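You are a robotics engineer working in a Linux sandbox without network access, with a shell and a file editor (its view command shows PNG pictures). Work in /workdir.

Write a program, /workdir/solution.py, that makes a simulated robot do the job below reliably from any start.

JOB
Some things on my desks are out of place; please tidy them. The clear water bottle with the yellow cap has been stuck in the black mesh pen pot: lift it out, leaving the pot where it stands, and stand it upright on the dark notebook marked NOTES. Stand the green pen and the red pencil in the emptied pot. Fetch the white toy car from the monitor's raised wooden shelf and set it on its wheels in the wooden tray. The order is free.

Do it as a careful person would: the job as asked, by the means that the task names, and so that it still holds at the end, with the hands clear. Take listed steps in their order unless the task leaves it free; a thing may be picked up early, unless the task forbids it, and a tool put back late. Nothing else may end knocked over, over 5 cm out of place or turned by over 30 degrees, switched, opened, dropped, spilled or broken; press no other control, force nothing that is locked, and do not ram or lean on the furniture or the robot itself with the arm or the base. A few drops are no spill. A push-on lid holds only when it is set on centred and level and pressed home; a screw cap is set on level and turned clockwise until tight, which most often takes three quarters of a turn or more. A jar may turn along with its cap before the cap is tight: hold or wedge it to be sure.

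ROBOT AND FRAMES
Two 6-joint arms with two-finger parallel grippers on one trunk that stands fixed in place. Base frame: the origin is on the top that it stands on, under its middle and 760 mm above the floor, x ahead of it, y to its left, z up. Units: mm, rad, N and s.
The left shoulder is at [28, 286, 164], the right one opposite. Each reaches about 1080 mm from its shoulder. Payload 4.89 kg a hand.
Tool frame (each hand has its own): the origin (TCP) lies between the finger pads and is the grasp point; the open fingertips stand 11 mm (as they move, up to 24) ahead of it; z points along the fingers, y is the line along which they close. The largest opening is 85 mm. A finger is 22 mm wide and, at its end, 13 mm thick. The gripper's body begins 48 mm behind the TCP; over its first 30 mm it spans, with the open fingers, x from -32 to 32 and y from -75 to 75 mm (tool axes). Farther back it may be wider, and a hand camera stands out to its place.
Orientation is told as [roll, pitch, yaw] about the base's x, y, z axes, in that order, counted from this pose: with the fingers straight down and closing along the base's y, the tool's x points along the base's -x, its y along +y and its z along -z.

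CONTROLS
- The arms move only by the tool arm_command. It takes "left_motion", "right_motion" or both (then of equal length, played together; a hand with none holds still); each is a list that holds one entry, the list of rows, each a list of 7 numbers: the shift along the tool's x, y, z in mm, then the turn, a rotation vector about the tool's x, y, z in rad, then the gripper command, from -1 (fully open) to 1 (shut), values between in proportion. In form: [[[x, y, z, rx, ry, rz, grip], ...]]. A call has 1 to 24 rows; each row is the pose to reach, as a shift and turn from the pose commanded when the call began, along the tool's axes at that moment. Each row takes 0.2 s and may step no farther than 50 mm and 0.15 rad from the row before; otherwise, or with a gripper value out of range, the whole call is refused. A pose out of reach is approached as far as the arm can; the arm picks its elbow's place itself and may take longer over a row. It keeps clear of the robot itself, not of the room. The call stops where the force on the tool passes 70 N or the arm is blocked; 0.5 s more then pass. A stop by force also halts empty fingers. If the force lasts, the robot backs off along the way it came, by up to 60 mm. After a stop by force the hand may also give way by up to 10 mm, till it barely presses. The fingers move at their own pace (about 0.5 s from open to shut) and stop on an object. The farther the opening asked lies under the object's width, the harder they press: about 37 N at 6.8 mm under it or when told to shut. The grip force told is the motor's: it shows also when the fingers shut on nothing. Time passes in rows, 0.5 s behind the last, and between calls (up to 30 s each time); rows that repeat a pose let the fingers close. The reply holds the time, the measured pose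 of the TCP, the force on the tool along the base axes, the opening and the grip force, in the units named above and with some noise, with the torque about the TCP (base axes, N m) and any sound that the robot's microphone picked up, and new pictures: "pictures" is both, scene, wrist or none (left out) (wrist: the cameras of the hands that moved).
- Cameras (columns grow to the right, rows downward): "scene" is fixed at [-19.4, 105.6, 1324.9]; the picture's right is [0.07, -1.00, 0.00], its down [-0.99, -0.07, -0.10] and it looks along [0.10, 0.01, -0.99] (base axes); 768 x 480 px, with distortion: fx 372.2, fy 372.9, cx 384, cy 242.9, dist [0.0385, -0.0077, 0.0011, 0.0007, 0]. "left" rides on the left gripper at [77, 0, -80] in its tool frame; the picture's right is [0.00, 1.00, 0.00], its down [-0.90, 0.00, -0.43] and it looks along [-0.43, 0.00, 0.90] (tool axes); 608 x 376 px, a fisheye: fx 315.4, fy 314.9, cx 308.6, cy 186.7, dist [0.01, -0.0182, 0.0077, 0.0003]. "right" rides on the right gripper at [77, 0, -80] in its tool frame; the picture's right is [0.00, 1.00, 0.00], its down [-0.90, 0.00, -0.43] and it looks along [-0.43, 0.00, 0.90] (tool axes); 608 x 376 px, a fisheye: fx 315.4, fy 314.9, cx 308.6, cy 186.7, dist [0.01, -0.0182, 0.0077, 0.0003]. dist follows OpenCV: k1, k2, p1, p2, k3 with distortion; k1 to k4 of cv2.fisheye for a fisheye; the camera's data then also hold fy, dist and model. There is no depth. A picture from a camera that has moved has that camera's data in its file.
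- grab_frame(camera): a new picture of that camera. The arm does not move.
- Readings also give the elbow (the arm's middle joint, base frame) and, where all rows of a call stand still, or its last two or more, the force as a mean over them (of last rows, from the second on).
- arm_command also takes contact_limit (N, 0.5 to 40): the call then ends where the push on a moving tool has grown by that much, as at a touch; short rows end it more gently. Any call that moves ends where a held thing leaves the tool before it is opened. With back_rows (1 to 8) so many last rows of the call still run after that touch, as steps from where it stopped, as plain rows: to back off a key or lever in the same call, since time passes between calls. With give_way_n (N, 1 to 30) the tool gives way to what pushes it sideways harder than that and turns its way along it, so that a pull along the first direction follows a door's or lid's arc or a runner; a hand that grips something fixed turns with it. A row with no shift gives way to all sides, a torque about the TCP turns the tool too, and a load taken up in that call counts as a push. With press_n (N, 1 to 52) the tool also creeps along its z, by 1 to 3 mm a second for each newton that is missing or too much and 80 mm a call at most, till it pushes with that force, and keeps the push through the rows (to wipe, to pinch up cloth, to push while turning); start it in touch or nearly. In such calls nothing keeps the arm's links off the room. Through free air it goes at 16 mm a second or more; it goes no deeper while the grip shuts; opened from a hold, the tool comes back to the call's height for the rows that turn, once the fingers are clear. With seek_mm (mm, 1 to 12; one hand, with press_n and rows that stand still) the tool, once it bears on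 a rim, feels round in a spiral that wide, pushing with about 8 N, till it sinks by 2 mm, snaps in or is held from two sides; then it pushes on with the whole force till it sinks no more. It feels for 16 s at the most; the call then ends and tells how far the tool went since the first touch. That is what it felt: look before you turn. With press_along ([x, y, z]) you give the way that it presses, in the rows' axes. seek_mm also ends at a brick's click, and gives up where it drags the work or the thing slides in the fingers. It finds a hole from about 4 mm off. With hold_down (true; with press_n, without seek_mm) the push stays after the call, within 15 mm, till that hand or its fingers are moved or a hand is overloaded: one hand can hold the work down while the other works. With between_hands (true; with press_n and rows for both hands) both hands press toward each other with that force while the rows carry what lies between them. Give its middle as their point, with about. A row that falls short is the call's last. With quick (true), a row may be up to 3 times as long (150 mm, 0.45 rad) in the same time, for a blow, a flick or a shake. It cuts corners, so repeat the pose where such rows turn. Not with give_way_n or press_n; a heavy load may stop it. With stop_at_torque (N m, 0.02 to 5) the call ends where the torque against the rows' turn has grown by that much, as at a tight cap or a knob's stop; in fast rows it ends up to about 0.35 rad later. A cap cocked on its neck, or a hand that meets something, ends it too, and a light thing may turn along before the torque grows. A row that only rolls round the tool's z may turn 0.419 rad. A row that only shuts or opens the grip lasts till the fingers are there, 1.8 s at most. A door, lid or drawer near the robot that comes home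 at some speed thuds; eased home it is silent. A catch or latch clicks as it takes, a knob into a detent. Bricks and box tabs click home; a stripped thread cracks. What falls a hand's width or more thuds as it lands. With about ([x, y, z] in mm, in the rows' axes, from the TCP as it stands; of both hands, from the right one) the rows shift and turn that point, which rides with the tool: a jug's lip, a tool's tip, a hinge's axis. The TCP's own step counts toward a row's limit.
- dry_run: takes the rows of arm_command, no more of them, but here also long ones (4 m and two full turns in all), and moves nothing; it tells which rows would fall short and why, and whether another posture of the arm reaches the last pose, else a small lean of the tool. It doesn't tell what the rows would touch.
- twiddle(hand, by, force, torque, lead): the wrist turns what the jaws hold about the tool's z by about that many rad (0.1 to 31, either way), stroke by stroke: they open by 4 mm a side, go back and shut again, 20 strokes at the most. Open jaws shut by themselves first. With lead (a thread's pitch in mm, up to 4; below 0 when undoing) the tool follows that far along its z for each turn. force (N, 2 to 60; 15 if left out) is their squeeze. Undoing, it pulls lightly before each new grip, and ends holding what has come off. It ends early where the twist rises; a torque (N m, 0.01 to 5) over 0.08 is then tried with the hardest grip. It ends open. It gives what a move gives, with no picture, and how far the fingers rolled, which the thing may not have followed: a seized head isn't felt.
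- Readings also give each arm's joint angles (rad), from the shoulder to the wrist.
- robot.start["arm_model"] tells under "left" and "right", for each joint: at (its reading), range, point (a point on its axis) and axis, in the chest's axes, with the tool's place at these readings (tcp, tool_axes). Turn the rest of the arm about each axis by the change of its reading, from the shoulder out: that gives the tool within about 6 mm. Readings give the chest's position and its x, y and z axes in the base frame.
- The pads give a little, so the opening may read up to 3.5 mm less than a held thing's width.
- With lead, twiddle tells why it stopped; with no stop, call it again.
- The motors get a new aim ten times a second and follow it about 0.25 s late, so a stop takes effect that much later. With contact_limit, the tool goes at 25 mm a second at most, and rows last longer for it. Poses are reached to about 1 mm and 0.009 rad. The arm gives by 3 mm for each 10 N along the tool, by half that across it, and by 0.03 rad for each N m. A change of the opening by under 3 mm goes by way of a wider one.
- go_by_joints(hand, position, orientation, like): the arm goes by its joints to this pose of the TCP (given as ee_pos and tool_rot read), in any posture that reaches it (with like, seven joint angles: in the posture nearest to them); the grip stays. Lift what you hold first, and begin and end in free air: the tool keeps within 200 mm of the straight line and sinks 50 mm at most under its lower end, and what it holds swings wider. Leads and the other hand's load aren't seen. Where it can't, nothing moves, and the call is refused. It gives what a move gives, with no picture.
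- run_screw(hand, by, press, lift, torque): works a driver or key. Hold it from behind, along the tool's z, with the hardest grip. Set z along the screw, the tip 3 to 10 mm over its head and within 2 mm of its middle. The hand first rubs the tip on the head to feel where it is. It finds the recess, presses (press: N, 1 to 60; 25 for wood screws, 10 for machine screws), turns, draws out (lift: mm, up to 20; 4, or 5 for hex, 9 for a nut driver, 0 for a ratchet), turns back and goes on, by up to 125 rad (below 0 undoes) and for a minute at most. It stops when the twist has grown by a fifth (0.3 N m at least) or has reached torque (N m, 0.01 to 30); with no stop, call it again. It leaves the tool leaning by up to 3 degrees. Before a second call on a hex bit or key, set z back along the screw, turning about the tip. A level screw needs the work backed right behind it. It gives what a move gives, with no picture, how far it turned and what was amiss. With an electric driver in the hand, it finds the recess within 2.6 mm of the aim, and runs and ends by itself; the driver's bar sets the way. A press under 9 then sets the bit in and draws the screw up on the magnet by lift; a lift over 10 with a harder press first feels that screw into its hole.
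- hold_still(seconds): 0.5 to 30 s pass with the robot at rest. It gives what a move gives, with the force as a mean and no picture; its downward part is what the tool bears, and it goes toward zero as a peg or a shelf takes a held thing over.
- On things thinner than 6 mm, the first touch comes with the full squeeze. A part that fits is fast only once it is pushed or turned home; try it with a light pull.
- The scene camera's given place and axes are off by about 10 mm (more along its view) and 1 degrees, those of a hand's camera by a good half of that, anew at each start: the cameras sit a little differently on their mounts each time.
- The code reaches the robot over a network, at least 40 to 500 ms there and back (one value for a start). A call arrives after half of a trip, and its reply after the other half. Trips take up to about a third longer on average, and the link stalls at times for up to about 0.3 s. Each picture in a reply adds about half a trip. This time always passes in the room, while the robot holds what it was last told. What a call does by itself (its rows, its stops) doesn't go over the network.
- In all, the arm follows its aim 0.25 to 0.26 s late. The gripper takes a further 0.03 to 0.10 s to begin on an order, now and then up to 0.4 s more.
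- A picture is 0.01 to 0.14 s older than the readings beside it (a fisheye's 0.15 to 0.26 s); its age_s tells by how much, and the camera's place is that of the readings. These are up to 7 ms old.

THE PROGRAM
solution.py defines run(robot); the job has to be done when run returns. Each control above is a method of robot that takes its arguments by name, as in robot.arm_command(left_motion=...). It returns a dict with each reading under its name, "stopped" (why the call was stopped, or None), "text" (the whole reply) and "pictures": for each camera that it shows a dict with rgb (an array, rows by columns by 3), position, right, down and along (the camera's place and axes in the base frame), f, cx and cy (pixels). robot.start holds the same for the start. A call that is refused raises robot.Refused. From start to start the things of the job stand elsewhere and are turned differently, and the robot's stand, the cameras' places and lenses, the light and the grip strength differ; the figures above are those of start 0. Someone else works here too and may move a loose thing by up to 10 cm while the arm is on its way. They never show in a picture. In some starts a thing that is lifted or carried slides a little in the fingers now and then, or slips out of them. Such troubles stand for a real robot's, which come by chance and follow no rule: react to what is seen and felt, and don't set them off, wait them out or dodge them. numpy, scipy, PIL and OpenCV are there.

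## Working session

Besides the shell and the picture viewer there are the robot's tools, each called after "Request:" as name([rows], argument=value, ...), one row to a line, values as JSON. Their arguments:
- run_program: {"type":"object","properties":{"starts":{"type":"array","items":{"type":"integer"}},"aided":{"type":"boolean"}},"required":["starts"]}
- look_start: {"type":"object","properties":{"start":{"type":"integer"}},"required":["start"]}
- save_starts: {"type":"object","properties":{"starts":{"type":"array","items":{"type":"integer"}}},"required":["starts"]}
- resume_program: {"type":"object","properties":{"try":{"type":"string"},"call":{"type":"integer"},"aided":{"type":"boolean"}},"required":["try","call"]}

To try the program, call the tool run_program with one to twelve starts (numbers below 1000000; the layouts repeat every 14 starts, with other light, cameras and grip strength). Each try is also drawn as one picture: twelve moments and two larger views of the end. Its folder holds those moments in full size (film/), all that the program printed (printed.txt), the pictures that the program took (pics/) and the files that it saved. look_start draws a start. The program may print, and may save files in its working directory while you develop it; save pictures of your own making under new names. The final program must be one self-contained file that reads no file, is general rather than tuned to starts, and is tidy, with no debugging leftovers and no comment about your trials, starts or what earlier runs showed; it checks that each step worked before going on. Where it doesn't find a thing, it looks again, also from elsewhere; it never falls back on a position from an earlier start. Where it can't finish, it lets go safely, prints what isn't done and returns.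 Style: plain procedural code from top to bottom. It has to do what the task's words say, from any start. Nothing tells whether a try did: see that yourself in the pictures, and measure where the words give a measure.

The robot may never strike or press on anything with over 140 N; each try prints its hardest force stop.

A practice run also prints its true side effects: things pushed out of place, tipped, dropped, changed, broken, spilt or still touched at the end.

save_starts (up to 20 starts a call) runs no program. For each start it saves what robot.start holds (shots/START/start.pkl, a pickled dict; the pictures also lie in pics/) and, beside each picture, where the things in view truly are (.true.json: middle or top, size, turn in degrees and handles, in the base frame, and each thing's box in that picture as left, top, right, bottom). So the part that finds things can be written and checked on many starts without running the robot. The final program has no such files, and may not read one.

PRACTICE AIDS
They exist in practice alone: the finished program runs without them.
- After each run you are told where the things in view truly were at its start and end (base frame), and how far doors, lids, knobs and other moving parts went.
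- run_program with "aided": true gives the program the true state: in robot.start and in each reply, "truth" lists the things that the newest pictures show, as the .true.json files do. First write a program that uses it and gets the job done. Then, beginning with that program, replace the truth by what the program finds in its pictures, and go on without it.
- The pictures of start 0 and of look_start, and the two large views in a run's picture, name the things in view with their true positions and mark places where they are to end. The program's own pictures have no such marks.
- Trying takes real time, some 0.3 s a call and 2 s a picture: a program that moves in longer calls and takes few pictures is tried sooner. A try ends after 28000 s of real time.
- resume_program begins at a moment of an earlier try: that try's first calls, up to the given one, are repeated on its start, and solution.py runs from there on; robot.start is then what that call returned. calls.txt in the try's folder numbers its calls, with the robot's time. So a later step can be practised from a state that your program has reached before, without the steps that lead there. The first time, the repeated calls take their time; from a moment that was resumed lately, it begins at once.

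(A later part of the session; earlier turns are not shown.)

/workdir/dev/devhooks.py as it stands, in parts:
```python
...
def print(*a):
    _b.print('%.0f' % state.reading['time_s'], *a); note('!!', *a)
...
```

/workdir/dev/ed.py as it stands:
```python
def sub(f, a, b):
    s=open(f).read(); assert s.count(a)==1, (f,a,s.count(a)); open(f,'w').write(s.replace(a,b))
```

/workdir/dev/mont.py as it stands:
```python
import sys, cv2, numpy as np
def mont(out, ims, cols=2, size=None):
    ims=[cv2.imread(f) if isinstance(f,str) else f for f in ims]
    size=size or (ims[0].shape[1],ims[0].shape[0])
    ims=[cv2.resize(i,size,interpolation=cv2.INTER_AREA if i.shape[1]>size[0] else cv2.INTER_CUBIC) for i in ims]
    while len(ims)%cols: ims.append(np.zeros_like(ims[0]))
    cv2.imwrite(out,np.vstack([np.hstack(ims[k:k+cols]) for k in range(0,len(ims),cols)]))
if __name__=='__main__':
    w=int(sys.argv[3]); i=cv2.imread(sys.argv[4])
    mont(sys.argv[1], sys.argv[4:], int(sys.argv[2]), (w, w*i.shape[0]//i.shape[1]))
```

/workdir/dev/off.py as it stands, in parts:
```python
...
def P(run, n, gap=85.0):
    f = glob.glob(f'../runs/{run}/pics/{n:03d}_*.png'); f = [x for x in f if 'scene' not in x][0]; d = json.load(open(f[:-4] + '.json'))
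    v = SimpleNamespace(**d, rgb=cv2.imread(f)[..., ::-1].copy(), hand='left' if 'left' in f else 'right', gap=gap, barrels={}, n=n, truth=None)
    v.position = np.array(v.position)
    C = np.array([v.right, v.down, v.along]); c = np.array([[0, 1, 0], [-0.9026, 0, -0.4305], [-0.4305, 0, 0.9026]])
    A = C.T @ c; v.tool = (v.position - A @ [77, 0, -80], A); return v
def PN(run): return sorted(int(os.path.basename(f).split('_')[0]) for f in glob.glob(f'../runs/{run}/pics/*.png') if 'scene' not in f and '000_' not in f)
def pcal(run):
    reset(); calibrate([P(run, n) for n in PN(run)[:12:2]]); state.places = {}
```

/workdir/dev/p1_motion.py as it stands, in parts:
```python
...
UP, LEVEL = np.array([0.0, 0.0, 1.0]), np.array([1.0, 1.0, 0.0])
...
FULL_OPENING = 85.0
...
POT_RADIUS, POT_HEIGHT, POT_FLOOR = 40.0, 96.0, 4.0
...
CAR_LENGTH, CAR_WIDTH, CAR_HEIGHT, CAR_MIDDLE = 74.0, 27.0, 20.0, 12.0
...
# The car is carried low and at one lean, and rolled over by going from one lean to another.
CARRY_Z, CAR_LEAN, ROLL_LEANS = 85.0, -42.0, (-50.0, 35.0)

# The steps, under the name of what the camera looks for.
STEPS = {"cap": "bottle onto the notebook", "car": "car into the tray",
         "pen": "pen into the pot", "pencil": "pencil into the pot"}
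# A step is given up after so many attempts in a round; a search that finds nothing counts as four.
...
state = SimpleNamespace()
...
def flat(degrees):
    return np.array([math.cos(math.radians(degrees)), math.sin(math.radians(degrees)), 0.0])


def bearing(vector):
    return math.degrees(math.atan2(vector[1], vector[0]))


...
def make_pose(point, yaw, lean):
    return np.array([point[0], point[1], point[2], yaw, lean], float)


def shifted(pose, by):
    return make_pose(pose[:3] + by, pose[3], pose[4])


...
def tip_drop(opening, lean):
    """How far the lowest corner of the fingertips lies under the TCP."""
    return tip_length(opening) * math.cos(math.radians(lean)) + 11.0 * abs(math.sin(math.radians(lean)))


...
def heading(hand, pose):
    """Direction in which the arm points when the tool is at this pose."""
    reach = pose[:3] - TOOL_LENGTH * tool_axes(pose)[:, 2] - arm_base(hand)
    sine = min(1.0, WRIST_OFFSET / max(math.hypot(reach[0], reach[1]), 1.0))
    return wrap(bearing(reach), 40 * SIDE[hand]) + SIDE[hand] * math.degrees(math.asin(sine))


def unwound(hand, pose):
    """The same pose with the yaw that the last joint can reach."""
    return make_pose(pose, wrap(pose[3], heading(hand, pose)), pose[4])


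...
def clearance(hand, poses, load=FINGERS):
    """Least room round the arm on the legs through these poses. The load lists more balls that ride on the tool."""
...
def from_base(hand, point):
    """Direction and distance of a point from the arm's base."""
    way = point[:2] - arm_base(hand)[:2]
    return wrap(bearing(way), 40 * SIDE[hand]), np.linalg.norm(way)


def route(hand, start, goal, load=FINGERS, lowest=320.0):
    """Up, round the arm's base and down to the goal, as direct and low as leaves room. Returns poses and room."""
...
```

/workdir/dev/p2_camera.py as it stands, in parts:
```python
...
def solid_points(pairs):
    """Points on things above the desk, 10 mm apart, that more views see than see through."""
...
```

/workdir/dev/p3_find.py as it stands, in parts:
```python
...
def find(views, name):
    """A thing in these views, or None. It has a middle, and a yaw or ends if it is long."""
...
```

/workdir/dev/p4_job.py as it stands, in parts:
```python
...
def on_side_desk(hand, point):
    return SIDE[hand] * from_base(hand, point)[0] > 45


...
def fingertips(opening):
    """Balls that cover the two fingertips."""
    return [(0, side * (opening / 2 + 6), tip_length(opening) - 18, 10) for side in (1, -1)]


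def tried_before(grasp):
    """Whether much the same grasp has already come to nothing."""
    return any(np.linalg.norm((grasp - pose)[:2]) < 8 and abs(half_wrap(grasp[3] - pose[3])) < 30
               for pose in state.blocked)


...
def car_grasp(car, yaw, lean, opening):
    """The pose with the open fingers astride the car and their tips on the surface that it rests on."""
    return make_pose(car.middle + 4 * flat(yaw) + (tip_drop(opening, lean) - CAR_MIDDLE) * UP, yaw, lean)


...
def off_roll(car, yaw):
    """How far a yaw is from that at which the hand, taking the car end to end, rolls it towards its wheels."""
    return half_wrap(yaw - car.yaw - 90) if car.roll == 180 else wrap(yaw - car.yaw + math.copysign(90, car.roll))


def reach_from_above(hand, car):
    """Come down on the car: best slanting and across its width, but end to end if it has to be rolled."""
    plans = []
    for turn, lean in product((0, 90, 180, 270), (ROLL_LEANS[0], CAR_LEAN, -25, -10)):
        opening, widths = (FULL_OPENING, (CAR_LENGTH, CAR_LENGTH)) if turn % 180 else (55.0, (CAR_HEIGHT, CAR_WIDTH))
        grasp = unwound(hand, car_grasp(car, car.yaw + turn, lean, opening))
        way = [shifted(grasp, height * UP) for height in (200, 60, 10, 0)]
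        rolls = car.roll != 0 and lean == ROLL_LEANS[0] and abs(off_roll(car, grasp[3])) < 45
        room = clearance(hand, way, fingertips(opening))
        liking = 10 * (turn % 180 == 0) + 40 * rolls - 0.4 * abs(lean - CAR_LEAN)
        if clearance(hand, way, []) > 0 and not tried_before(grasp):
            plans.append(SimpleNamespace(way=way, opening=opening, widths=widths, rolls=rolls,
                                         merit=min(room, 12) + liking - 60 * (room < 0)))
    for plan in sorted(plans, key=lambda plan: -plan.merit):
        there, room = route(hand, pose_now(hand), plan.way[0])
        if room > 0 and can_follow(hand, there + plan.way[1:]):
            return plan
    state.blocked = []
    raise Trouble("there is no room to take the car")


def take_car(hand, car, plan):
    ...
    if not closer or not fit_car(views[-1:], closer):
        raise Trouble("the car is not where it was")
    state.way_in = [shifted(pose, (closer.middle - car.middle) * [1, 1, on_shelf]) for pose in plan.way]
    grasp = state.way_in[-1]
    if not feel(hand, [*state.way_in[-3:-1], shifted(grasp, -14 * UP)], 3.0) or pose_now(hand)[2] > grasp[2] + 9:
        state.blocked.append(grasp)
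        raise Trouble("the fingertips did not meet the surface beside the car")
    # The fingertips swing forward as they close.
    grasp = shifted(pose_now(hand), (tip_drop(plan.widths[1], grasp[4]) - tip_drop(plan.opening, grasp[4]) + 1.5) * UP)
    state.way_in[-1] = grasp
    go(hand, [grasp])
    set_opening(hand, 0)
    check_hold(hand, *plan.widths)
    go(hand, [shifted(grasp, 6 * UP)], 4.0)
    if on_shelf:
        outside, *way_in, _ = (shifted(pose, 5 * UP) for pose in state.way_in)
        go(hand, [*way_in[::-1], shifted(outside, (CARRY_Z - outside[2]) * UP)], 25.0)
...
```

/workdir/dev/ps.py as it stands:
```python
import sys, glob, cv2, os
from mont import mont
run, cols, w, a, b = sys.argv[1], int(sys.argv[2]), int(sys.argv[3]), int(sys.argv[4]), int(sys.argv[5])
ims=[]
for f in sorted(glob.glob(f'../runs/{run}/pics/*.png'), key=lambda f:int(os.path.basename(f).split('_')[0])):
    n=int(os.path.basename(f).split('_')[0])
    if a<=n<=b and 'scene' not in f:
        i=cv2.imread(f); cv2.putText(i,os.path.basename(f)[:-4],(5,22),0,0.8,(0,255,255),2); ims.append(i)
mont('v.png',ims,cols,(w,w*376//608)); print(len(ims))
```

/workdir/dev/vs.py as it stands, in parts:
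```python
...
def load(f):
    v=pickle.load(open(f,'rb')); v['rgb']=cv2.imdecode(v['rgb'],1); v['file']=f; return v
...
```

```bash
cd /workdir; cat runs/039_start238/printed.txt; ls runs/039_start238 runs/039_start238/pics | head -150; cat dev/t_stuck.py; cat dev/devhooks.py; cat dev/off.py; cat dev/x3.py
```

```text
car into the tray: the left arm did not get where it should (stopped in row 12 (left hand): the held thing left the tool; the commanded pose is now the measured one)
car into the tray: there is no room to take the car
car into the tray: there is no room to take the car
car into the tray: there is no room to take the car
car into the tray: there is no room to take the car
car into the tray: there is no room to take the car
car into the tray: there is no room to take the car
car into the tray: there is no room to take the car
car into the tray: there is no room to take the car
car into the tray: there is no room to take the car
car into the tray: there is no room to take the car
car into the tray: there is no room to take the car
pen into the pot: the left arm did not get where it should (stopped in row 8 (left hand): the held thing left the tool; the commanded pose is now the measured one)
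pen into the pot: the left arm did not get where it should (stopped in row 2 (left hand): the held thing left the tool; the commanded pose is now the measured one)
pen into the pot: the left arm did not get where it should (stopped in row 21 (left hand): the held thing left the tool; the commanded pose is now the measured one)
pen into the pot: stopped in row 1 (left hand): the held thing left the tool; the commanded pose is now the measured one
car into the tray: there is no room to take the car
car into the tray: there is no room to take the car
car into the tray: there is no room to take the car
car into the tray: there is no room to take the car
car into the tray: there is no room to take the car
car into the tray: there is no room to take the car
car into the tray: there is no room to take the car
car into the tray: there is no room to take the car
car into the tray: there is no room to take the car
car into the tray: there is no room to take the car
car into the tray: there is no room to take the car
car into the tray: there is no room to take the car
Not done: car into the tray
runs/039_start238:
calls.txt
film
film.png
pics
printed.txt
solution.py

runs/039_start238/pics:
000_left.json
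000_left.png
000_right.json
000_right.png
000_scene.json
000_scene.png
008_left.json
008_left.png
012_left.json
012_left.png
016_left.json
016_left.png
019_left.json
019_left.png
023_left.json
023_left.png
026_left.json
026_left.png
030_left.json
030_left.png
033_left.json
033_left.png
037_left.json
037_left.png
040_left.json
040_left.png
044_left.json
044_left.png
047_left.json
047_left.png
052_left.json
052_left.png
055_left.json
055_left.png
059_left.json
059_left.png
062_left.json
062_left.png
066_left.json
066_left.png
069_left.json
069_left.png
072_left.json
072_left.png
076_left.json
076_left.png
083_left.json
083_left.png
086_left.json
086_left.png
090_left.json
090_left.png
093_left.json
093_left.png
098_left.json
098_left.png
106_left.json
106_left.png
115_left.json
115_left.png
118_left.json
118_left.png
122_left.json
122_left.png
125_left.json
125_left.png
130_left.json
130_left.png
133_left.json
133_left.png
138_left.json
138_left.png
141_left.json
141_left.png
145_left.json
145_left.png
159_left.json
159_left.png
163_left.json
163_left.png
167_left.json
167_left.png
171_left.json
171_left.png
177_left.json
177_left.png
180_left.json
180_left.png
185_left.json
185_left.png
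188_left.json
188_left.png
194_left.json
194_left.png
197_left.json
197_left.png
202_left.json
202_left.png
205_left.json
205_left.png
211_left.json
211_left.png
214_left.json
214_left.png
218_left.json
218_left.png
222_left.json
222_left.png
227_left.json
227_left.png
230_left.json
230_left.png
235_left.json
235_left.png
238_left.json
238_left.png
244_left.json
244_left.png
247_left.json
247_left.png
251_left.json
251_left.png
255_left.json
255_left.png
260_left.json
260_left.png
263_left.json
263_left.png
268_left.json
268_left.png
271_left.json
271_left.png
277_left.json
277_left.png
280_left.json
280_left.png
284_left.json
284_left.png
287_left.json
287_left.png
293_left.json
from off import *
import off, re
exec(compile(open('p4_job.py').read(),'p4','exec'))
from multiprocessing import Pool
def ok(a, b):
    poses, room = route('left', a, b)
    return not room < min(0, clearance('left', poses[:1]))
def risen(hand,pose,z):
    up = shifted(pose, max(z - pose[2], 0) * UP)
    choices = [make_pose(up, up[3], lean) for lean in np.linspace(up[4], 0, 5)]
    return max(choices, key=lambda choice: min(clearance(hand, [choice]), 100))
def one(run):
    run=os.path.basename(run); n=int(run.split('start')[1])
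    start=pickle.load(open(f'../shots/{14+n%14}/start.pkl','rb'))
    state.robot=SimpleNamespace(start=start); state.reading=start
    vs=[N(run,n) for n in range(1,20,2)]
    T={k:truth(vs,k) for k in ('toy coupe','wooden tray','pen pot','notebook')}
    if not all(T.values()): return run, 'no truth'
    state.posts=pickle.load(open(f'../runs/{run}/posts_left.pkl','rb')); state.leaning={}; state.blocked=[]
    state.places={'pot':SimpleNamespace(middle=np.array([*T['pen pot']['centre'][:2],96.])),'cap':SimpleNamespace(middle=np.array([*T['notebook']['centre'][:2],221.]))}
    car=SimpleNamespace(middle=np.array(T['toy coupe']['centre'],float),yaw=4.0); plan=reach_under_monitor('left',car)
    hand='left'; d=from_base(hand,plan.way[0])[0]
    way=[unwound(hand,plan.way[0])]+[around_base(hand,w,r,z,w,-42) for w,r,z in [(d,260,110),(70,180,80),(45,165,80),(20,180,90)]]
    goals=overhead(hand,np.array([*T['wooden tray']['centre'][:2],45.]))[:2]
    out=[]
    for p in subdivide([way[0]]+way,50,25):
        up=shifted(p,(300-p[2])*UP)
        if len(sys.argv)>1: up=risen(hand,p,300)
        out.append('%d/%.0f/%.0f'%(sum(ok(up,g) for g in goals), clearance(hand,[p,shifted(p,(300-p[2])*UP),up]),up[4]))
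    return run, ' '.join(out)
if __name__=='__main__':
    with Pool(4) as P_:
        for r in P_.imap(one, sorted(glob.glob('../runs/03[23]_*'))[:13]): print(*r)


# ======== dev hooks
import pickle as _pickle, builtins as _b, inspect as _inspect, traceback as _tb
_count = [0]; _calls = [0]; TRUTH = {}
_log = open('log.txt', 'w')
np.set_printoptions(suppress=True)
_TN = dict(cap='lid', notebook='notebook', pen='pen', pencil='pencil', pot='pen pot', car='toy coupe', tray='wooden tray')
def note(*a):
    _log.write('%d %.1f ' % (_calls[0], state.reading['time_s']) + ' '.join(map(str, a)) + '\n'); _log.flush()
def print(*a):
    _b.print('%.0f' % state.reading['time_s'], *a); note('!!', *a)
_call = call
def call(control, **kw):
    _calls[0] += 1
    r = _call(control, **kw)
    state.last = r
    for t in r.get('truth') or []:
        if 'centre' in t: TRUTH[t['name']] = t
    if r.get('stopped'): note('stop', r['stopped'][:70], r[state.hand+'_ee_pos'], r[state.hand+'_force'])
    if control == 'dry_run' and 'would fall short' in r['text']: note('dry', r['text'][:160])
    if any(w in r['text'] for w in ('thud', 'clatter')): note('SOUND thud')
    return r
_look = look
def look(hand):
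    v = _look(hand); tag = _inspect.stack()[1].function
    d = dict(v.__dict__); d['rgb'] = cv2.imencode('.png', v.rgb)[1]; d['tag'] = tag; d['truth'] = state.last.get('truth'); d['mount'] = state.mount[hand]
    _count[0] += 1; v.n = _count[0]
    _pickle.dump(d, open('v%03d_%s.pkl' % (_count[0], tag), 'wb'))
    if tag == 'move_car' and 'toy coupe' in TRUTH:
        t = TRUTH['toy coupe']; note('car in hand', (np.array(t['centre']) - v.tool[0]).round(1), t['tilt'], v.gap)
    return v
def _err(name, f):
    if f is None: return 'None'
    t = TRUTH.get(_TN[name]); s = str(f.middle.round(1))
    if t: s += ' err ' + str((f.middle - t['centre']).round(1))
    if hasattr(f, 'yaw'): s += ' yaw %.0f' % f.yaw + (' (%s)' % t['yaw'] if t else '')
    if hasattr(f, 'roll'): s += ' roll %s (tilt %s) %.2f' % (f.roll, t and t['tilt'], f.score)
    if hasattr(f, 'overhangs'): s += ' %s' % (f.overhangs,)
    return s
_find = find
def find(views, name):
    state.dbg = None; f = _find(views, name); note('find', name, '%d-%d' % (views[0].n, views[-1].n) if views else '', _err(name, f), np.round(state.dbg, 2) if name in ('tray', 'notebook') else ''); return f
def _spy(fname, show):
    inner = globals()[fname]
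    def outer(*a, **k):
        r = inner(*a, **k); note(fname, *show(a, r)); return r
    globals()[fname] = outer
_spy('set_opening', lambda a, r: (a[1], r, pose_now(a[0]).round(1)))
_spy('barrel_end', lambda a, r: (a[0].n, r))
_spy('leaning_in_pot', lambda a, r: (a[1], r, state.dbg))
_spy('plan_into_pot', lambda a, r: (a[0], a[1]) + ((r.grasp.round(), r.yaw, r.overhang, round(r.cost)) if r else (None,)))
_spy('plan_into_open', lambda a, r: (a[0], a[1]) + ((r.grasp.round(), round(r.room)) if r else (None,)))
_spy('reach_from_above', lambda a, r: (r.way[-1].round(), r.opening, r.rolls, round(r.merit)))
_spy('free_spot', lambda a, r: (r.round(),))
_spy('find_pot', lambda a, r: (len(a[0]), r and r.middle.round(1), round(state.dbg, 2)))
def _inhand(a, r):
    t = TRUTH.get(a[1]); o, A = tool_frame(a[0])
    return r[0].round(1), round(math.degrees(math.atan2(r[1][2], r[1][0]))), 'planned', a[2].foot.round(1), 'truth', (t['tilt'], t['foot_top_z'], 'est foot z', (o + A @ r[0]).round(1)) if t else ''
_spy('hanging_stick', _inhand)
_spy('calibrate', lambda a, r: (state.cal, state.mount[a[0][0].hand].round(3)))
def _dump(a, r):
    _pickle.dump(state.posts, open('posts_%s.pkl' % a[0], 'wb')); return (len(state.posts),)
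_spy('survey', _dump)
_travel = travel
def travel(hand, goal, load=FINGERS, lowest=320.0, step=40.0):
    way, room = route(hand, pose_now(hand), goal, load, lowest)
    if room < 10: note('route', goal.round(), 'z', way[-2][2].round(), 'room', np.round(room))
    _travel(hand, goal, load, lowest, step)
_call2 = call
def call(control, **kw):
    r = _call2(control, **kw)
    if globals().get('VERBOSE') and control == 'arm_command' and state.opening[state.hand] < 30 and gap(state.hand) > 3 and state.reading[state.hand + '_finger_force'] > 3:
        note('   held', gap(state.hand), state.reading[state.hand + '_finger_force'], pose_now(state.hand).round())
    return r
_spy('refind_cap', lambda a, r: (_err('cap', SimpleNamespace(middle=r)),))
_fit = fit_car
def fit_car(views, *a):
    r = _fit(views, *a)
    if _inspect.stack()[1].function == 'take_car': note('fit_car', len(views), _err('car', r), state.dbg)
    return r
import glob, os, sys, pickle, time, cv2, numpy as np
from types import SimpleNamespace
from mont import mont
for p in ('p1_motion.py','consts.py','p2_camera.py','p3_find.py'):
    if os.path.exists(p): exec(compile(open(p).read(), p, 'exec'))
def loadv(f):
    v=pickle.load(open(f,'rb')); v['rgb']=cv2.imdecode(v['rgb'],1); v['file']=f
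    v["position"]=np.array(v["position"],float); v["barrels"]={}
    return SimpleNamespace(**v)
def V(run, tag): return [loadv(f) for f in sorted(glob.glob(f'../runs/{run}/v*_{tag}.pkl'))]
def truth(views, name):
    for v in views[::-1]:
        for t in v.truth or []:
            if t['name']==name and 'centre' in t: return t
def reset(): state.mount={'left':np.zeros(6),'right':np.zeros(6)}
_C = pickle.load(open('cal.pkl','rb')) if os.path.exists('cal.pkl') else {}
def setup(run):
    reset(); vs = (V(run,'sweep_a')[:5] or V(run,'survey')[:4])
    if run not in _C: calibrate(vs); _C[run]=state.mount['left']; pickle.dump(_C,open('cal.pkl','wb'))
    state.mount['left']=_C[run]; return vs
RUNS=['005_start0','006_start2','006_start3']+[f'008_start{s}' for s in range(4,14)]
PAIRS=[f'019_start{s}' for s in (14,17,18,19,22)]
reset()
def N(run,n):
    v=loadv(glob.glob(f'../runs/{run}/v{n:03d}_*')[0]); state.mount[v.hand]=v.mount; v.n=n; return v
import json
def P(run, n, gap=85.0):
    f = glob.glob(f'../runs/{run}/pics/{n:03d}_*.png'); f = [x for x in f if 'scene' not in x][0]; d = json.load(open(f[:-4] + '.json'))
    v = SimpleNamespace(**d, rgb=cv2.imread(f)[..., ::-1].copy(), hand='left' if 'left' in f else 'right', gap=gap, barrels={}, n=n, truth=None)
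    v.position = np.array(v.position)
    C = np.array([v.right, v.down, v.along]); c = np.array([[0, 1, 0], [-0.9026, 0, -0.4305], [-0.4305, 0, 0.9026]])
    A = C.T @ c; v.tool = (v.position - A @ [77, 0, -80], A); return v
def PN(run): return sorted(int(os.path.basename(f).split('_')[0]) for f in glob.glob(f'../runs/{run}/pics/*.png') if 'scene' not in f and '000_' not in f)
def pcal(run):
    reset(); calibrate([P(run, n) for n in PN(run)[:12:2]]); state.places = {}

def run(robot):
    state.__dict__.update(robot=robot, reading=robot.start, hand="left", opening=dict.fromkeys(SIDE, FULL_OPENING),
                          mount={hand: np.zeros(6) for hand in SIDE}, posts=[], places={}, leaning={}, blocked=[], missed_cap=np.zeros(3))
    hand = 'left'
    _b.print('slip pose', pose_now(hand).round(), robot.start['text'][:300], [t for t in robot.start.get('truth') or [] if 'coupe' in t['name']])
    def tell(tag):
        r = call('grab_frame', camera='scene')
        v = look(hand)
        _b.print(tag, pose_now(hand).round(), [(t['centre'], t.get('tilt')) for t in (r.get('truth') or []) + (state.last.get('truth') or []) if 'coupe' in t['name']])
    tell('now')
    rise(hand, 400)
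    for d, r, z, yaw, lean in [(100, 250, 400, 100, -10), (130, 330, 400, 130, -10), (100, 260, 400, 190, -10), (70, 300, 400, 70, -25), (95, 250, 250, 95, 40), (50, 400, 400, 100, -10)]:
        try:
            travel(hand, around_base(hand, d, r, z, yaw, lean), lowest=400.0); tell(d)
        except Trouble as t: _b.print(t)
```

```bash
cd /workdir; sed -n 112,150p runs/039_start238/calls.txt | cut -c1-220; cd dev; python3 ps.py 039_start238 3 608 122 185 2>&1 | tail -3
```

```text
112 163.3 s hold_still
113 163.4 s grab_frame
114 167.2 s arm_command
115 172.2 s arm_command
116 173.3 s hold_still
117 173.3 s grab_frame
118 174.7 s arm_command
119 175.8 s hold_still
120 175.8 s grab_frame
121 177.1 s arm_command
122 178.1 s hold_still
123 178.2 s grab_frame
124 184.2 s arm_command
125 185.0 s arm_command
126 186.6 s arm_command
127 187.6 s arm_command
128 190.4 s arm_command
129 191.8 s arm_command
130 194.0 s arm_command
131 200.0 s arm_command
132 205.1 s arm_command
133 207.7 s arm_command
134 208.7 s hold_still
135 208.8 s grab_frame
136 210.4 s arm_command
137 211.4 s hold_still
138 211.5 s grab_frame
139 218.0 s arm_command
140 221.3 s arm_command
141 222.4 s hold_still
142 222.4 s grab_frame
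143 225.1 s arm_command
144 226.2 s hold_still
145 226.2 s grab_frame
146 230.5 s arm_command
147 235.7 s arm_command
148 237.4 s arm_command
149 238.4 s hold_still
150 238.5 s grab_frame
14
```

View /workdir/dev/v.png

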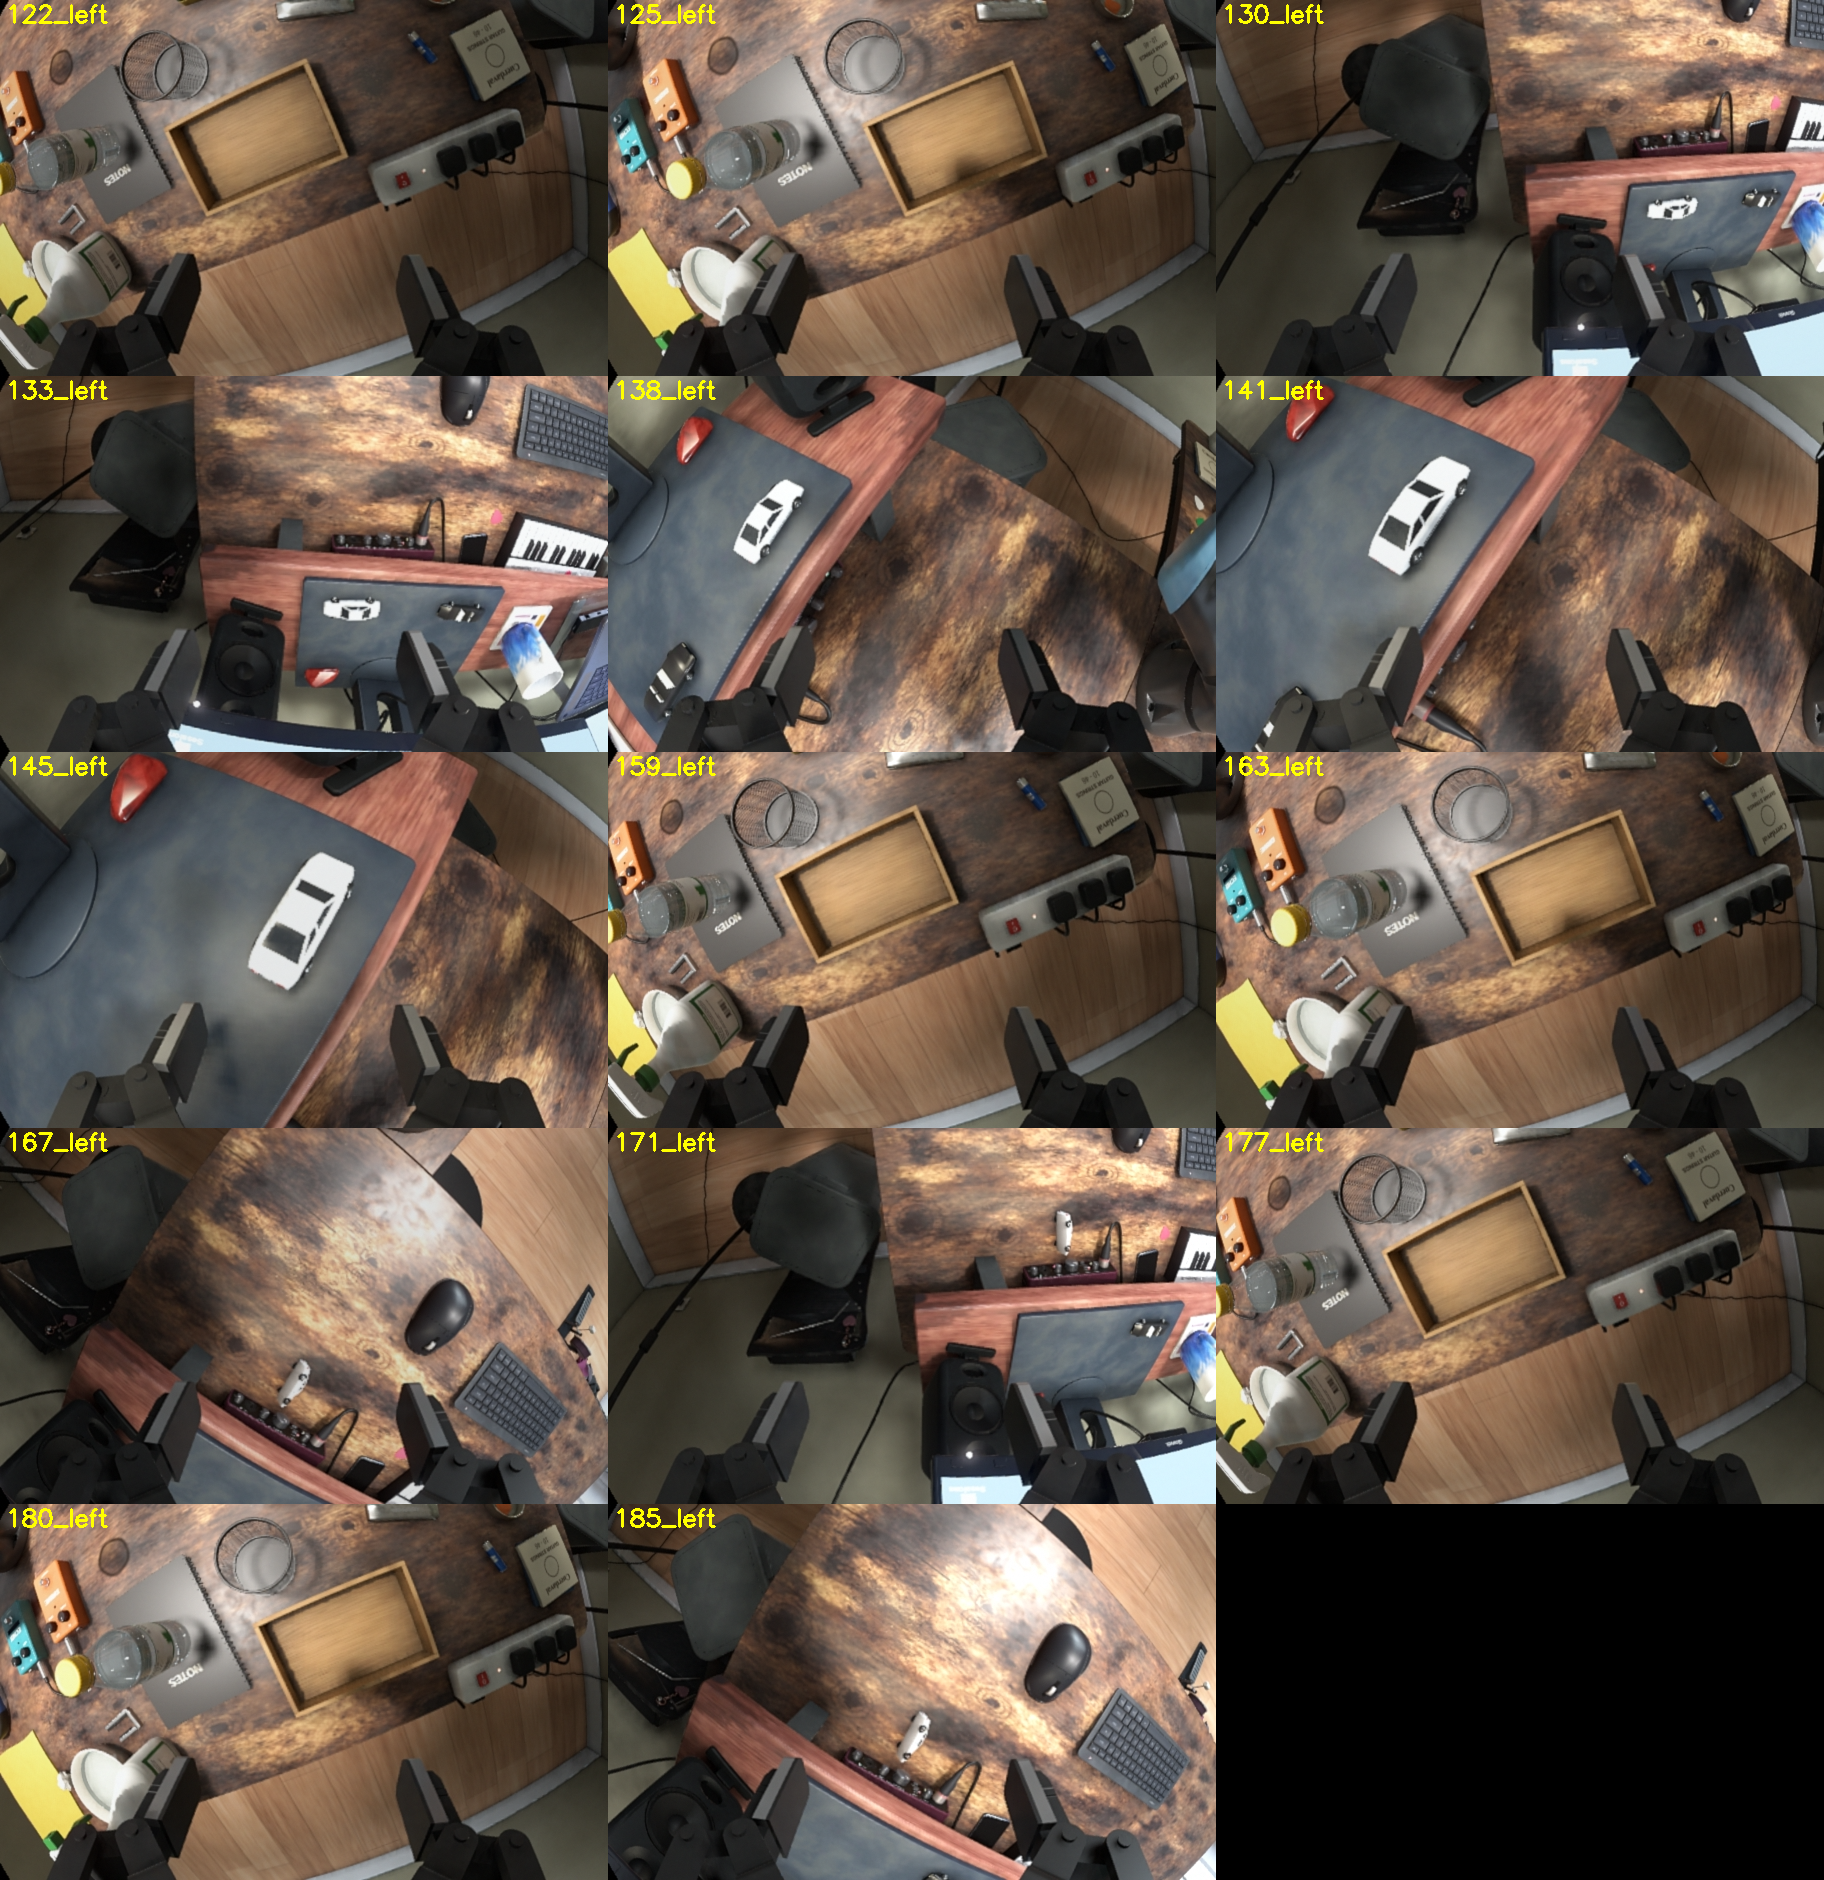

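```bash
cd /workdir/dev; cat > t_238.py <<'EOF'
from off import *
import off
exec(compile(open('p4_job.py').read(),'p4','exec'))
run='039_start238'
start=pickle.load(open('../shots/14/start.pkl','rb'))
state.robot=SimpleNamespace(start=start); state.reading=start; state.leaning={}; state.blocked=[]; state.missed_cap=np.zeros(3)
ns=PN(run); pcal(run)
vs=[P(run,n) for n in ns[:20]]
pairs=list(zip(vs[::2],vs[1::2]))
hand='left'; state.posts=[]
views=vs[::2]; front,side=views[:6],views[6:]
for name in ("cap", "notebook", "tray", "car"):
    f=find(side if name=='car' else front,name)
    if f: state.places[name]=f; print(name,f.middle.round())
known = [state.places[name].middle for name in ("cap", "pot", "car") if name in state.places]
raw=[]
for (x, y), top in {(x, y): z for x, y, z in solid_points(pairs)}.items():
    spot = np.array([x, y, top]); t0=top
    on_arm = from_base(hand, spot)[1] < (260 if top > 80 else 150)
    if top > 130: top += 800 if on_side_desk(hand, spot) else 80
    if not on_arm and all(np.linalg.norm((spot - middle)[:2]) > POT_RADIUS + 15 for middle in known):
        state.posts.append((x, y, 5, top)); raw.append((x,y,t0))
pickle.dump(state.posts,open(f'../runs/{run}/posts_left.pkl','wb'))
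raw=np.array(raw)
car=find([P(run,167),P(run,171)],'car'); print(car.middle.round(),car.yaw,car.roll)
near=raw[(np.abs(raw[:,0]+99)<120)&(np.abs(raw[:,1]-860)<70)]
print(sorted(map(tuple,near.round().astype(int).tolist()),key=lambda p:p[1])[:60])
car.middle[2]=12
for turn, lean in product((0, 90, 180, 270), (-50, -42, -25, -10, 10, 20, 35)):
    opening=85 if turn%180 else 55
    g=unwound(hand,car_grasp(car,car.yaw+turn,lean,opening))
    way=[shifted(g,h*UP) for h in (200,60,10,0)]
    print(turn,lean,g.round(),'head %.0f'%heading(hand,g),'%.0f %.0f %.0f'%(clearance(hand,way,[]),clearance(hand,way[-1:],[]),clearance(hand,way,fingertips(opening))))
EOF
python3 t_238.py
```

```text
cap [401.   1. 211.]
notebook [ 441. -159.   13.]
tray [525.  66.  45.]
car [-53. 950. 166.]
[-98. 859.   9.] 100.2709789276123 118.0
[(-180, 840, 30), (-170, 840, 30), (-190, 850, 30), (-180, 850, 30), (-170, 850, 30), (-180, 860, 30), (-170, 860, 30), (-180, 870, 30), (-170, 870, 30), (-190, 880, 30), (-180, 880, 30), (-80, 880, 130), (-210, 890, 140), (-200, 890, 130), (-190, 890, 130), (-180, 890, 120), (-170, 890, 140), (-160, 890, 140), (-150, 890, 150), (-140, 890, 150), (-130, 890, 150), (-120, 890, 140), (-110, 890, 140), (-100, 890, 160), (-90, 890, 140), (-80, 890, 150), (-70, 890, 140), (-60, 890, 140), (-50, 890, 120), (-40, 890, 130), (-30, 890, 120), (-20, 890, 130), (-10, 890, 140), (0, 890, 120), (10, 890, 120), (20, 890, 120), (-210, 900, 140), (-200, 900, 150), (-190, 900, 140), (-180, 900, 140), (-170, 900, 150), (-160, 900, 140), (-150, 900, 160), (-140, 900, 140), (-130, 900, 150), (-120, 900, 140), (-110, 900, 100), (-100, 900, 150), (-90, 900, 150), (-80, 900, 140), (-20, 900, 140), (-10, 900, 140), (0, 900, 140), (10, 900, 160), (20, 900, 130), (-210, 910, 140), (-200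, 910, 140), (-190, 910, 160), (-180, 910, 170), (-170, 910, 160)]
0 -50 [-99. 863.  21. 100. -50.] head 119 -57 -57 -57
0 -42 [-99. 863.  22. 100. -42.] head 120 -55 -55 -55
0 -25 [-99. 863.  23. 100. -25.] head 122 -58 -58 -58
0 -10 [-99. 863.  22. 100. -10.] head 124 -56 -56 -56
0 10 [-99. 863.  22. 100.  10.] head 129 -14 -14 -14
0 20 [-99. 863.  23. 100.  20.] head 132 1 1 1
0 35 [-99. 863.  23. 100.  35.] head 137 19 19 2
90 -50 [-102.  858.   15.  190.  -50.] head 145 -21 -21 -21
90 -42 [-102.  858.   16.  190.  -42.] head 143 -22 -22 -22
90 -25 [-102.  858.   15.  190.  -25.] head 138 -22 -22 -22
90 -10 [-102.  858.   13.  190.  -10.] head 132 -24 -24 -24
90 10 [-102.  858.   13.  190.   10.] head 122 -39 -39 -39
90 20 [-102.  858.   14.  190.   20.] head 117 -43 -43 -43
90 35 [-102.  858.   15.  190.   35.] head 110 -55 -55 -55
180 -50 [-97. 855.  21. 280. -50.] head 145 17 17 8
180 -42 [-97. 855.  22. 280. -42.] head 141 5 5 5
180 -25 [-97. 855.  23. 280. -25.] head 134 -22 -22 -22
180 -10 [-97. 855.  22. 280. -10.] head 129 -22 -22 -22
180 10 [-97. 855.  22. 280.  10.] head 124 -57 -57 -57
180 20 [-97. 855.  23. 280.  20.] head 123 -55 -55 -55
180 35 [-97. 855.  23. 280.  35.] head 121 -55 -55 -55
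270 -50 [-94. 860.  15.  10. -50.] head 103 -58 -58 -58
270 -42 [-94. 860.  16.  10. -42.] head 106 -57 -57 -57
270 -25 [-94. 860.  15.  10. -25.] head 114 -42 -42 -42
270 -10 [-94. 860.  13.  10. -10.] head 121 -39 -39 -39
270 10 [-94. 860.  13.  10.  10.] head 131 -25 -25 -25
270 20 [-94. 860.  14.  10.  20.] head 135 -22 -22 -22
270 35 [-94. 860.  15.  10.  35.] head 140 -22 -22 -22
```

```bash
cd /workdir; sed -n 150,190p runs/039_start238/calls.txt | cut -c1-220 | tr '\n' ';'; grep -c dry_run runs/039_start238/calls.txt; cd dev; cat >> t_238.py <<'EOF'
v=P(run,171); o,A=v.tool
yaw=bearing(A[:,1])-90; lean=math.degrees(math.atan2(A[:,2]@flat(yaw),-A[2,2]))
now=unwound(hand,make_pose(o,yaw,lean)); print('now',now.round())
for lean in (-50,-42):
    g=unwound(hand,car_grasp(car,car.yaw+180,lean,55))
    there,room=route(hand,now,shifted(g,200*UP)); print(lean,room,[ (p.round().tolist(), round(clearance(hand,[p])) if np.isfinite(clearance(hand,[p])) else None) for p in there])
EOF
python3 t_238.py | tail -3
```

```text
150 238.5 s grab_frame;151 240.3 s arm_command;152 241.4 s hold_still;153 241.4 s grab_frame;154 248.1 s arm_command;155 251.6 s arm_command;156 252.7 s hold_still;157 252.7 s grab_frame;158 255.5 s arm_command;159 256.6 s hold_still;160 256.6 s grab_frame;161 261.3 s arm_command;162 266.5 s arm_command;163 268.2 s arm_command;164 269.3 s hold_still;165 269.3 s grab_frame;166 271.2 s arm_command;167 272.2 s hold_still;168 272.3 s grab_frame;169 278.8 s arm_command;170 282.4 s arm_command;171 283.4 s hold_still;172 283.5 s grab_frame;173 286.1 s arm_command;174 287.2 s hold_still;175 287.3 s grab_frame;176 290.6 s arm_command;177 295.9 s arm_command;178 297.5 s arm_command;179 298.5 s hold_still;180 298.6 s grab_frame;181 300.2 s arm_command;182 301.3 s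 hold_still;183 301.3 s grab_frame;184 307.8 s arm_command;185 311.4 s arm_command;186 312.4 s hold_still;187 312.5 s grab_frame;188 315.1 s arm_command;189 316.2 s hold_still;190 316.2 s grab_frame;5
now [146. 737. 402.  85.  15.]
-50 -5.663909002080349 [([146.0, 737.0, 402.0, 85.0, 15.0], 117), ([44.0, 815.0, 361.0, 183.0, -18.0], -6), ([-97.0, 855.0, 320.0, 280.0, -50.0], -5), ([-97.0, 855.0, 221.0, 280.0, -50.0], -5)]
-42 -6.516074884860174 [([146.0, 737.0, 402.0, 85.0, 15.0], 117), ([44.0, 815.0, 361.0, 183.0, -14.0], -7), ([-97.0, 855.0, 320.0, 280.0, -42.0], -5), ([-97.0, 855.0, 222.0, 280.0, -42.0], -5)]
```

```bash
cd /workdir/dev; cp p4_job.py bak/p4_job_039.py; cp ../solution.py final_039.py; cat > t_grid.py <<'EOF'
from off import *
import off
src=sys.argv[1]
exec(compile(open(src).read(),'p4','exec'))
from multiprocessing import Pool
run='039_start238'
start=pickle.load(open('../shots/14/start.pkl','rb'))
state.robot=SimpleNamespace(start=start); state.reading=start; state.leaning={}; state.blocked=[]; state.places={}
state.posts=pickle.load(open(f'../runs/{run}/posts_left.pkl','rb'))
can_follow=lambda hand,poses: True
pose_now=lambda hand: np.array([146.,737,402,85,15])
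def one(xy):
    out=''
    for yaw in range(0,180,20):
        car=SimpleNamespace(middle=np.array([*xy,12.]),yaw=yaw,roll=118.0)
        try:
            p=reach_from_above('left',car); out+= ('R' if p.rolls else 'o') if p.merit>-30 else '?'
        except Trouble: out+='.'
    return out
if __name__=='__main__':
    xs=range(-150,61,50); ys=(870,855,840,820,800,770,740,700)
    with Pool(4) as P_:
        for y in ys: print(y, '  '.join(P_.map(one,[(x,y) for x in xs])),flush=True)
EOF
time python3 t_grid.py p4_job.py
```

```text
870 .........  .........  .........  .........  .........
855 R...?....  .........  o........  .........  .........
840 RR.???o.?  oo.ooo..o  ...o....o  ...o...o.  .........
820 Ro?oooo?o  oooRooooo  oooRooooo  oooRooooo  ooRRo.ooo
800 ooooRoooo  oooRRoooo  oooRRRooo  oooRRRooo  oooRRRooo
770 ooooRRooo  ooooRRooo  ooooRRooo  ooooRRooo  oooRRRRoo
740 ooooRRooo  ooooRRooo  ooooRRooo  ooooRRRoo  ooooRRRoo
700 oooooRRoo  oooooRRoo  oooooRRoo  oooooRRoo  ooooRRRoo
real	4m9.187s
user	7m4.453s
sys	0m14.032s
```

```bash
cd /workdir/dev; cat ed.py; python3 - <<'EOF'
from ed import sub
sub('p4_job.py','''    for turn, lean in product((0, 90, 180, 270), (ROLL_LEANS[0], CAR_LEAN, -25, -10)):
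''','''    for turn, lean, slant in product((0, 90, 180, 270), (ROLL_LEANS[0], CAR_LEAN, -25, -10), (0, 0.7)):
''')
sub('p4_job.py','''        way = [shifted(grasp, height * UP) for height in (200, 60, 10, 0)]
''','''        way = [shifted(grasp, 10 * UP + far * (UP + slant * flat(grasp[3]))) for far in (190, 50, 0)] + [grasp]
''')
sub('p4_job.py','''- 0.4 * abs(lean - CAR_LEAN)
''','''- 0.4 * abs(lean - CAR_LEAN) - slant
''')
EOF
sed -i 's/ys=(870,855,840,820,800,770,740,700)/ys=(882,870,855,840)/; s/xs=range(-150,61,50)/xs=range(-140,21,50)/' t_grid.py; export OMP_NUM_THREADS=1; time python3 t_grid.py p4_job.py; nproc
```

```text
def sub(f, a, b):
    s=open(f).read(); assert s.count(a)==1, (f,a,s.count(a)); open(f,'w').write(s.replace(a,b))
882 .........  .........  .........  .........
870 ?..??...?  ...?o...?  ...?....?  ...?.....
855 ?..??..??  ...oo..?o  ...?...?o  ..?o...?.
840 Ro????o??  o.ooo..oo  ..oo...oo  ..oo...o.
1
real	3m1.253s
user	5m34.965s
sys	0m15.493s
```

```bash
cd /workdir/dev; grep -n "widths" p4_job.py; python3 - <<'EOF'
from ed import sub
s=open('p4_job.py').read()
a=s.index('def reach_from_above'); b=s.index('    for plan in sorted(plans, key=lambda plan: -plan.merit):')
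s=s[:a]+'''def reach_from_above(hand, car):
    """Come down on the car: best across its width, but end to end if it has to be rolled, or askew if hemmed in."""
    plans = []
    for turn, lean, slant in product(range(0, 360, 30), (ROLL_LEANS[0], CAR_LEAN, -25, -10), (0, 0.7)):
        liking, opening, widths = CAR_GRIPS.get(turn % 180, ASKEW_GRIP)
        grasp = unwound(hand, car_grasp(car, car.yaw + turn, lean, opening))
        way = [shifted(grasp, 10 * UP + far * (UP + slant * flat(grasp[3]))) for far in (190, 50, 0)] + [grasp]
        rolls = car.roll != 0 and lean == ROLL_LEANS[0] and abs(off_roll(car, grasp[3])) < 15
        if clearance(hand, way, []) > 0 and not tried_before(grasp):
            room = clearance(hand, way, fingertips(opening))
            merit = liking + 40 * rolls + min(room, 12) - 60 * (room < 0) - 0.4 * abs(lean - CAR_LEAN) - slant
            plans.append(SimpleNamespace(way=way, opening=opening, widths=widths, rolls=rolls, merit=merit))
'''+s[b:]
s=s.replace('tip_drop(plan.widths[1]','tip_drop(plan.widths[0]')
open('p4_job.py','w').write(s)
sub('p1_motion.py','''CARRY_Z, CAR_LEAN, ROLL_LEANS = 85.0, -42.0, (-50.0, 35.0)
''','''CARRY_Z, CAR_LEAN, ROLL_LEANS = 85.0, -42.0, (-50.0, 35.0)
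# Grips by the hand's turn from the car's length: how good each is, the opening for it and the widths that it may hold.
CAR_GRIPS = {0: (10, 55.0, (CAR_HEIGHT, CAR_WIDTH)), 90: (0, FULL_OPENING, (CAR_LENGTH, CAR_LENGTH))}
ASKEW_GRIP = (-35, FULL_OPENING, (CAR_HEIGHT, CAR_LENGTH))
''')
EOF
sed -i "s/^can_follow=/state.posts=[p for p in state.posts if 500<p[1]<940 and -400<p[0]<250]\ncan_follow=/; s/Pool(4)/Pool(2)/; s/out+= ('R' if p.rolls else 'o') if p.merit>-30 else '?'/out+= '?' if clearance('left',p.way,fingertips(p.opening))<0 else 'R' if p.rolls else 'o' if p.opening<60 else 'e' if p.widths[0]>60 else 'x'/" t_grid.py; export OMP_NUM_THREADS=1; time python3 t_grid.py p4_job.py
```

```text
427:    return SimpleNamespace(way=way, opening=opening, widths=(CAR_HEIGHT, CAR_WIDTH), rolls=False)
439:        opening, widths = (FULL_OPENING, (CAR_LENGTH, CAR_LENGTH)) if turn % 180 else (55.0, (CAR_HEIGHT, CAR_WIDTH))
446:            plans.append(SimpleNamespace(way=way, opening=opening, widths=widths, rolls=rolls,
476:    grasp = shifted(pose_now(hand), (tip_drop(plan.widths[1], grasp[4]) - tip_drop(plan.opening, grasp[4]) + 1.5) * UP)
480:    check_hold(hand, *plan.widths)
487:    check_hold(hand, *plan.widths)
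493:    floor = tray.middle * LEVEL + (FLOORS["tray"] + tip_drop(plan.widths[1], lean) + 1) * UP
497:        room = clearance(hand, [above, goal], fingertips(min(plan.widths[1] + 28, FULL_OPENING)))
526:        goal[2] = tip_drop(plan.widths[1], lean)
882 .........  .........  .........  .........
870 ?????????  .x??o?.x?  ?.??.??.?  ?..?..?..
855 ?????????  xxxooxxxe  ??x??x??e  x??o??x??
840 xexxx?oxx  exoooxxoe  xxooxxxoe  xxooxxxox
real	0m53.280s
user	1m36.991s
sys	0m3.911s
```

```bash
cd /workdir; cat dev/build.sh; sh dev/build.sh
```

```text
cd /workdir/dev; cat p1_motion.py p2_camera.py p3_find.py p4_job.py devhooks.py $1 > ../solution.py; python3 -m py_compile ../solution.py
```

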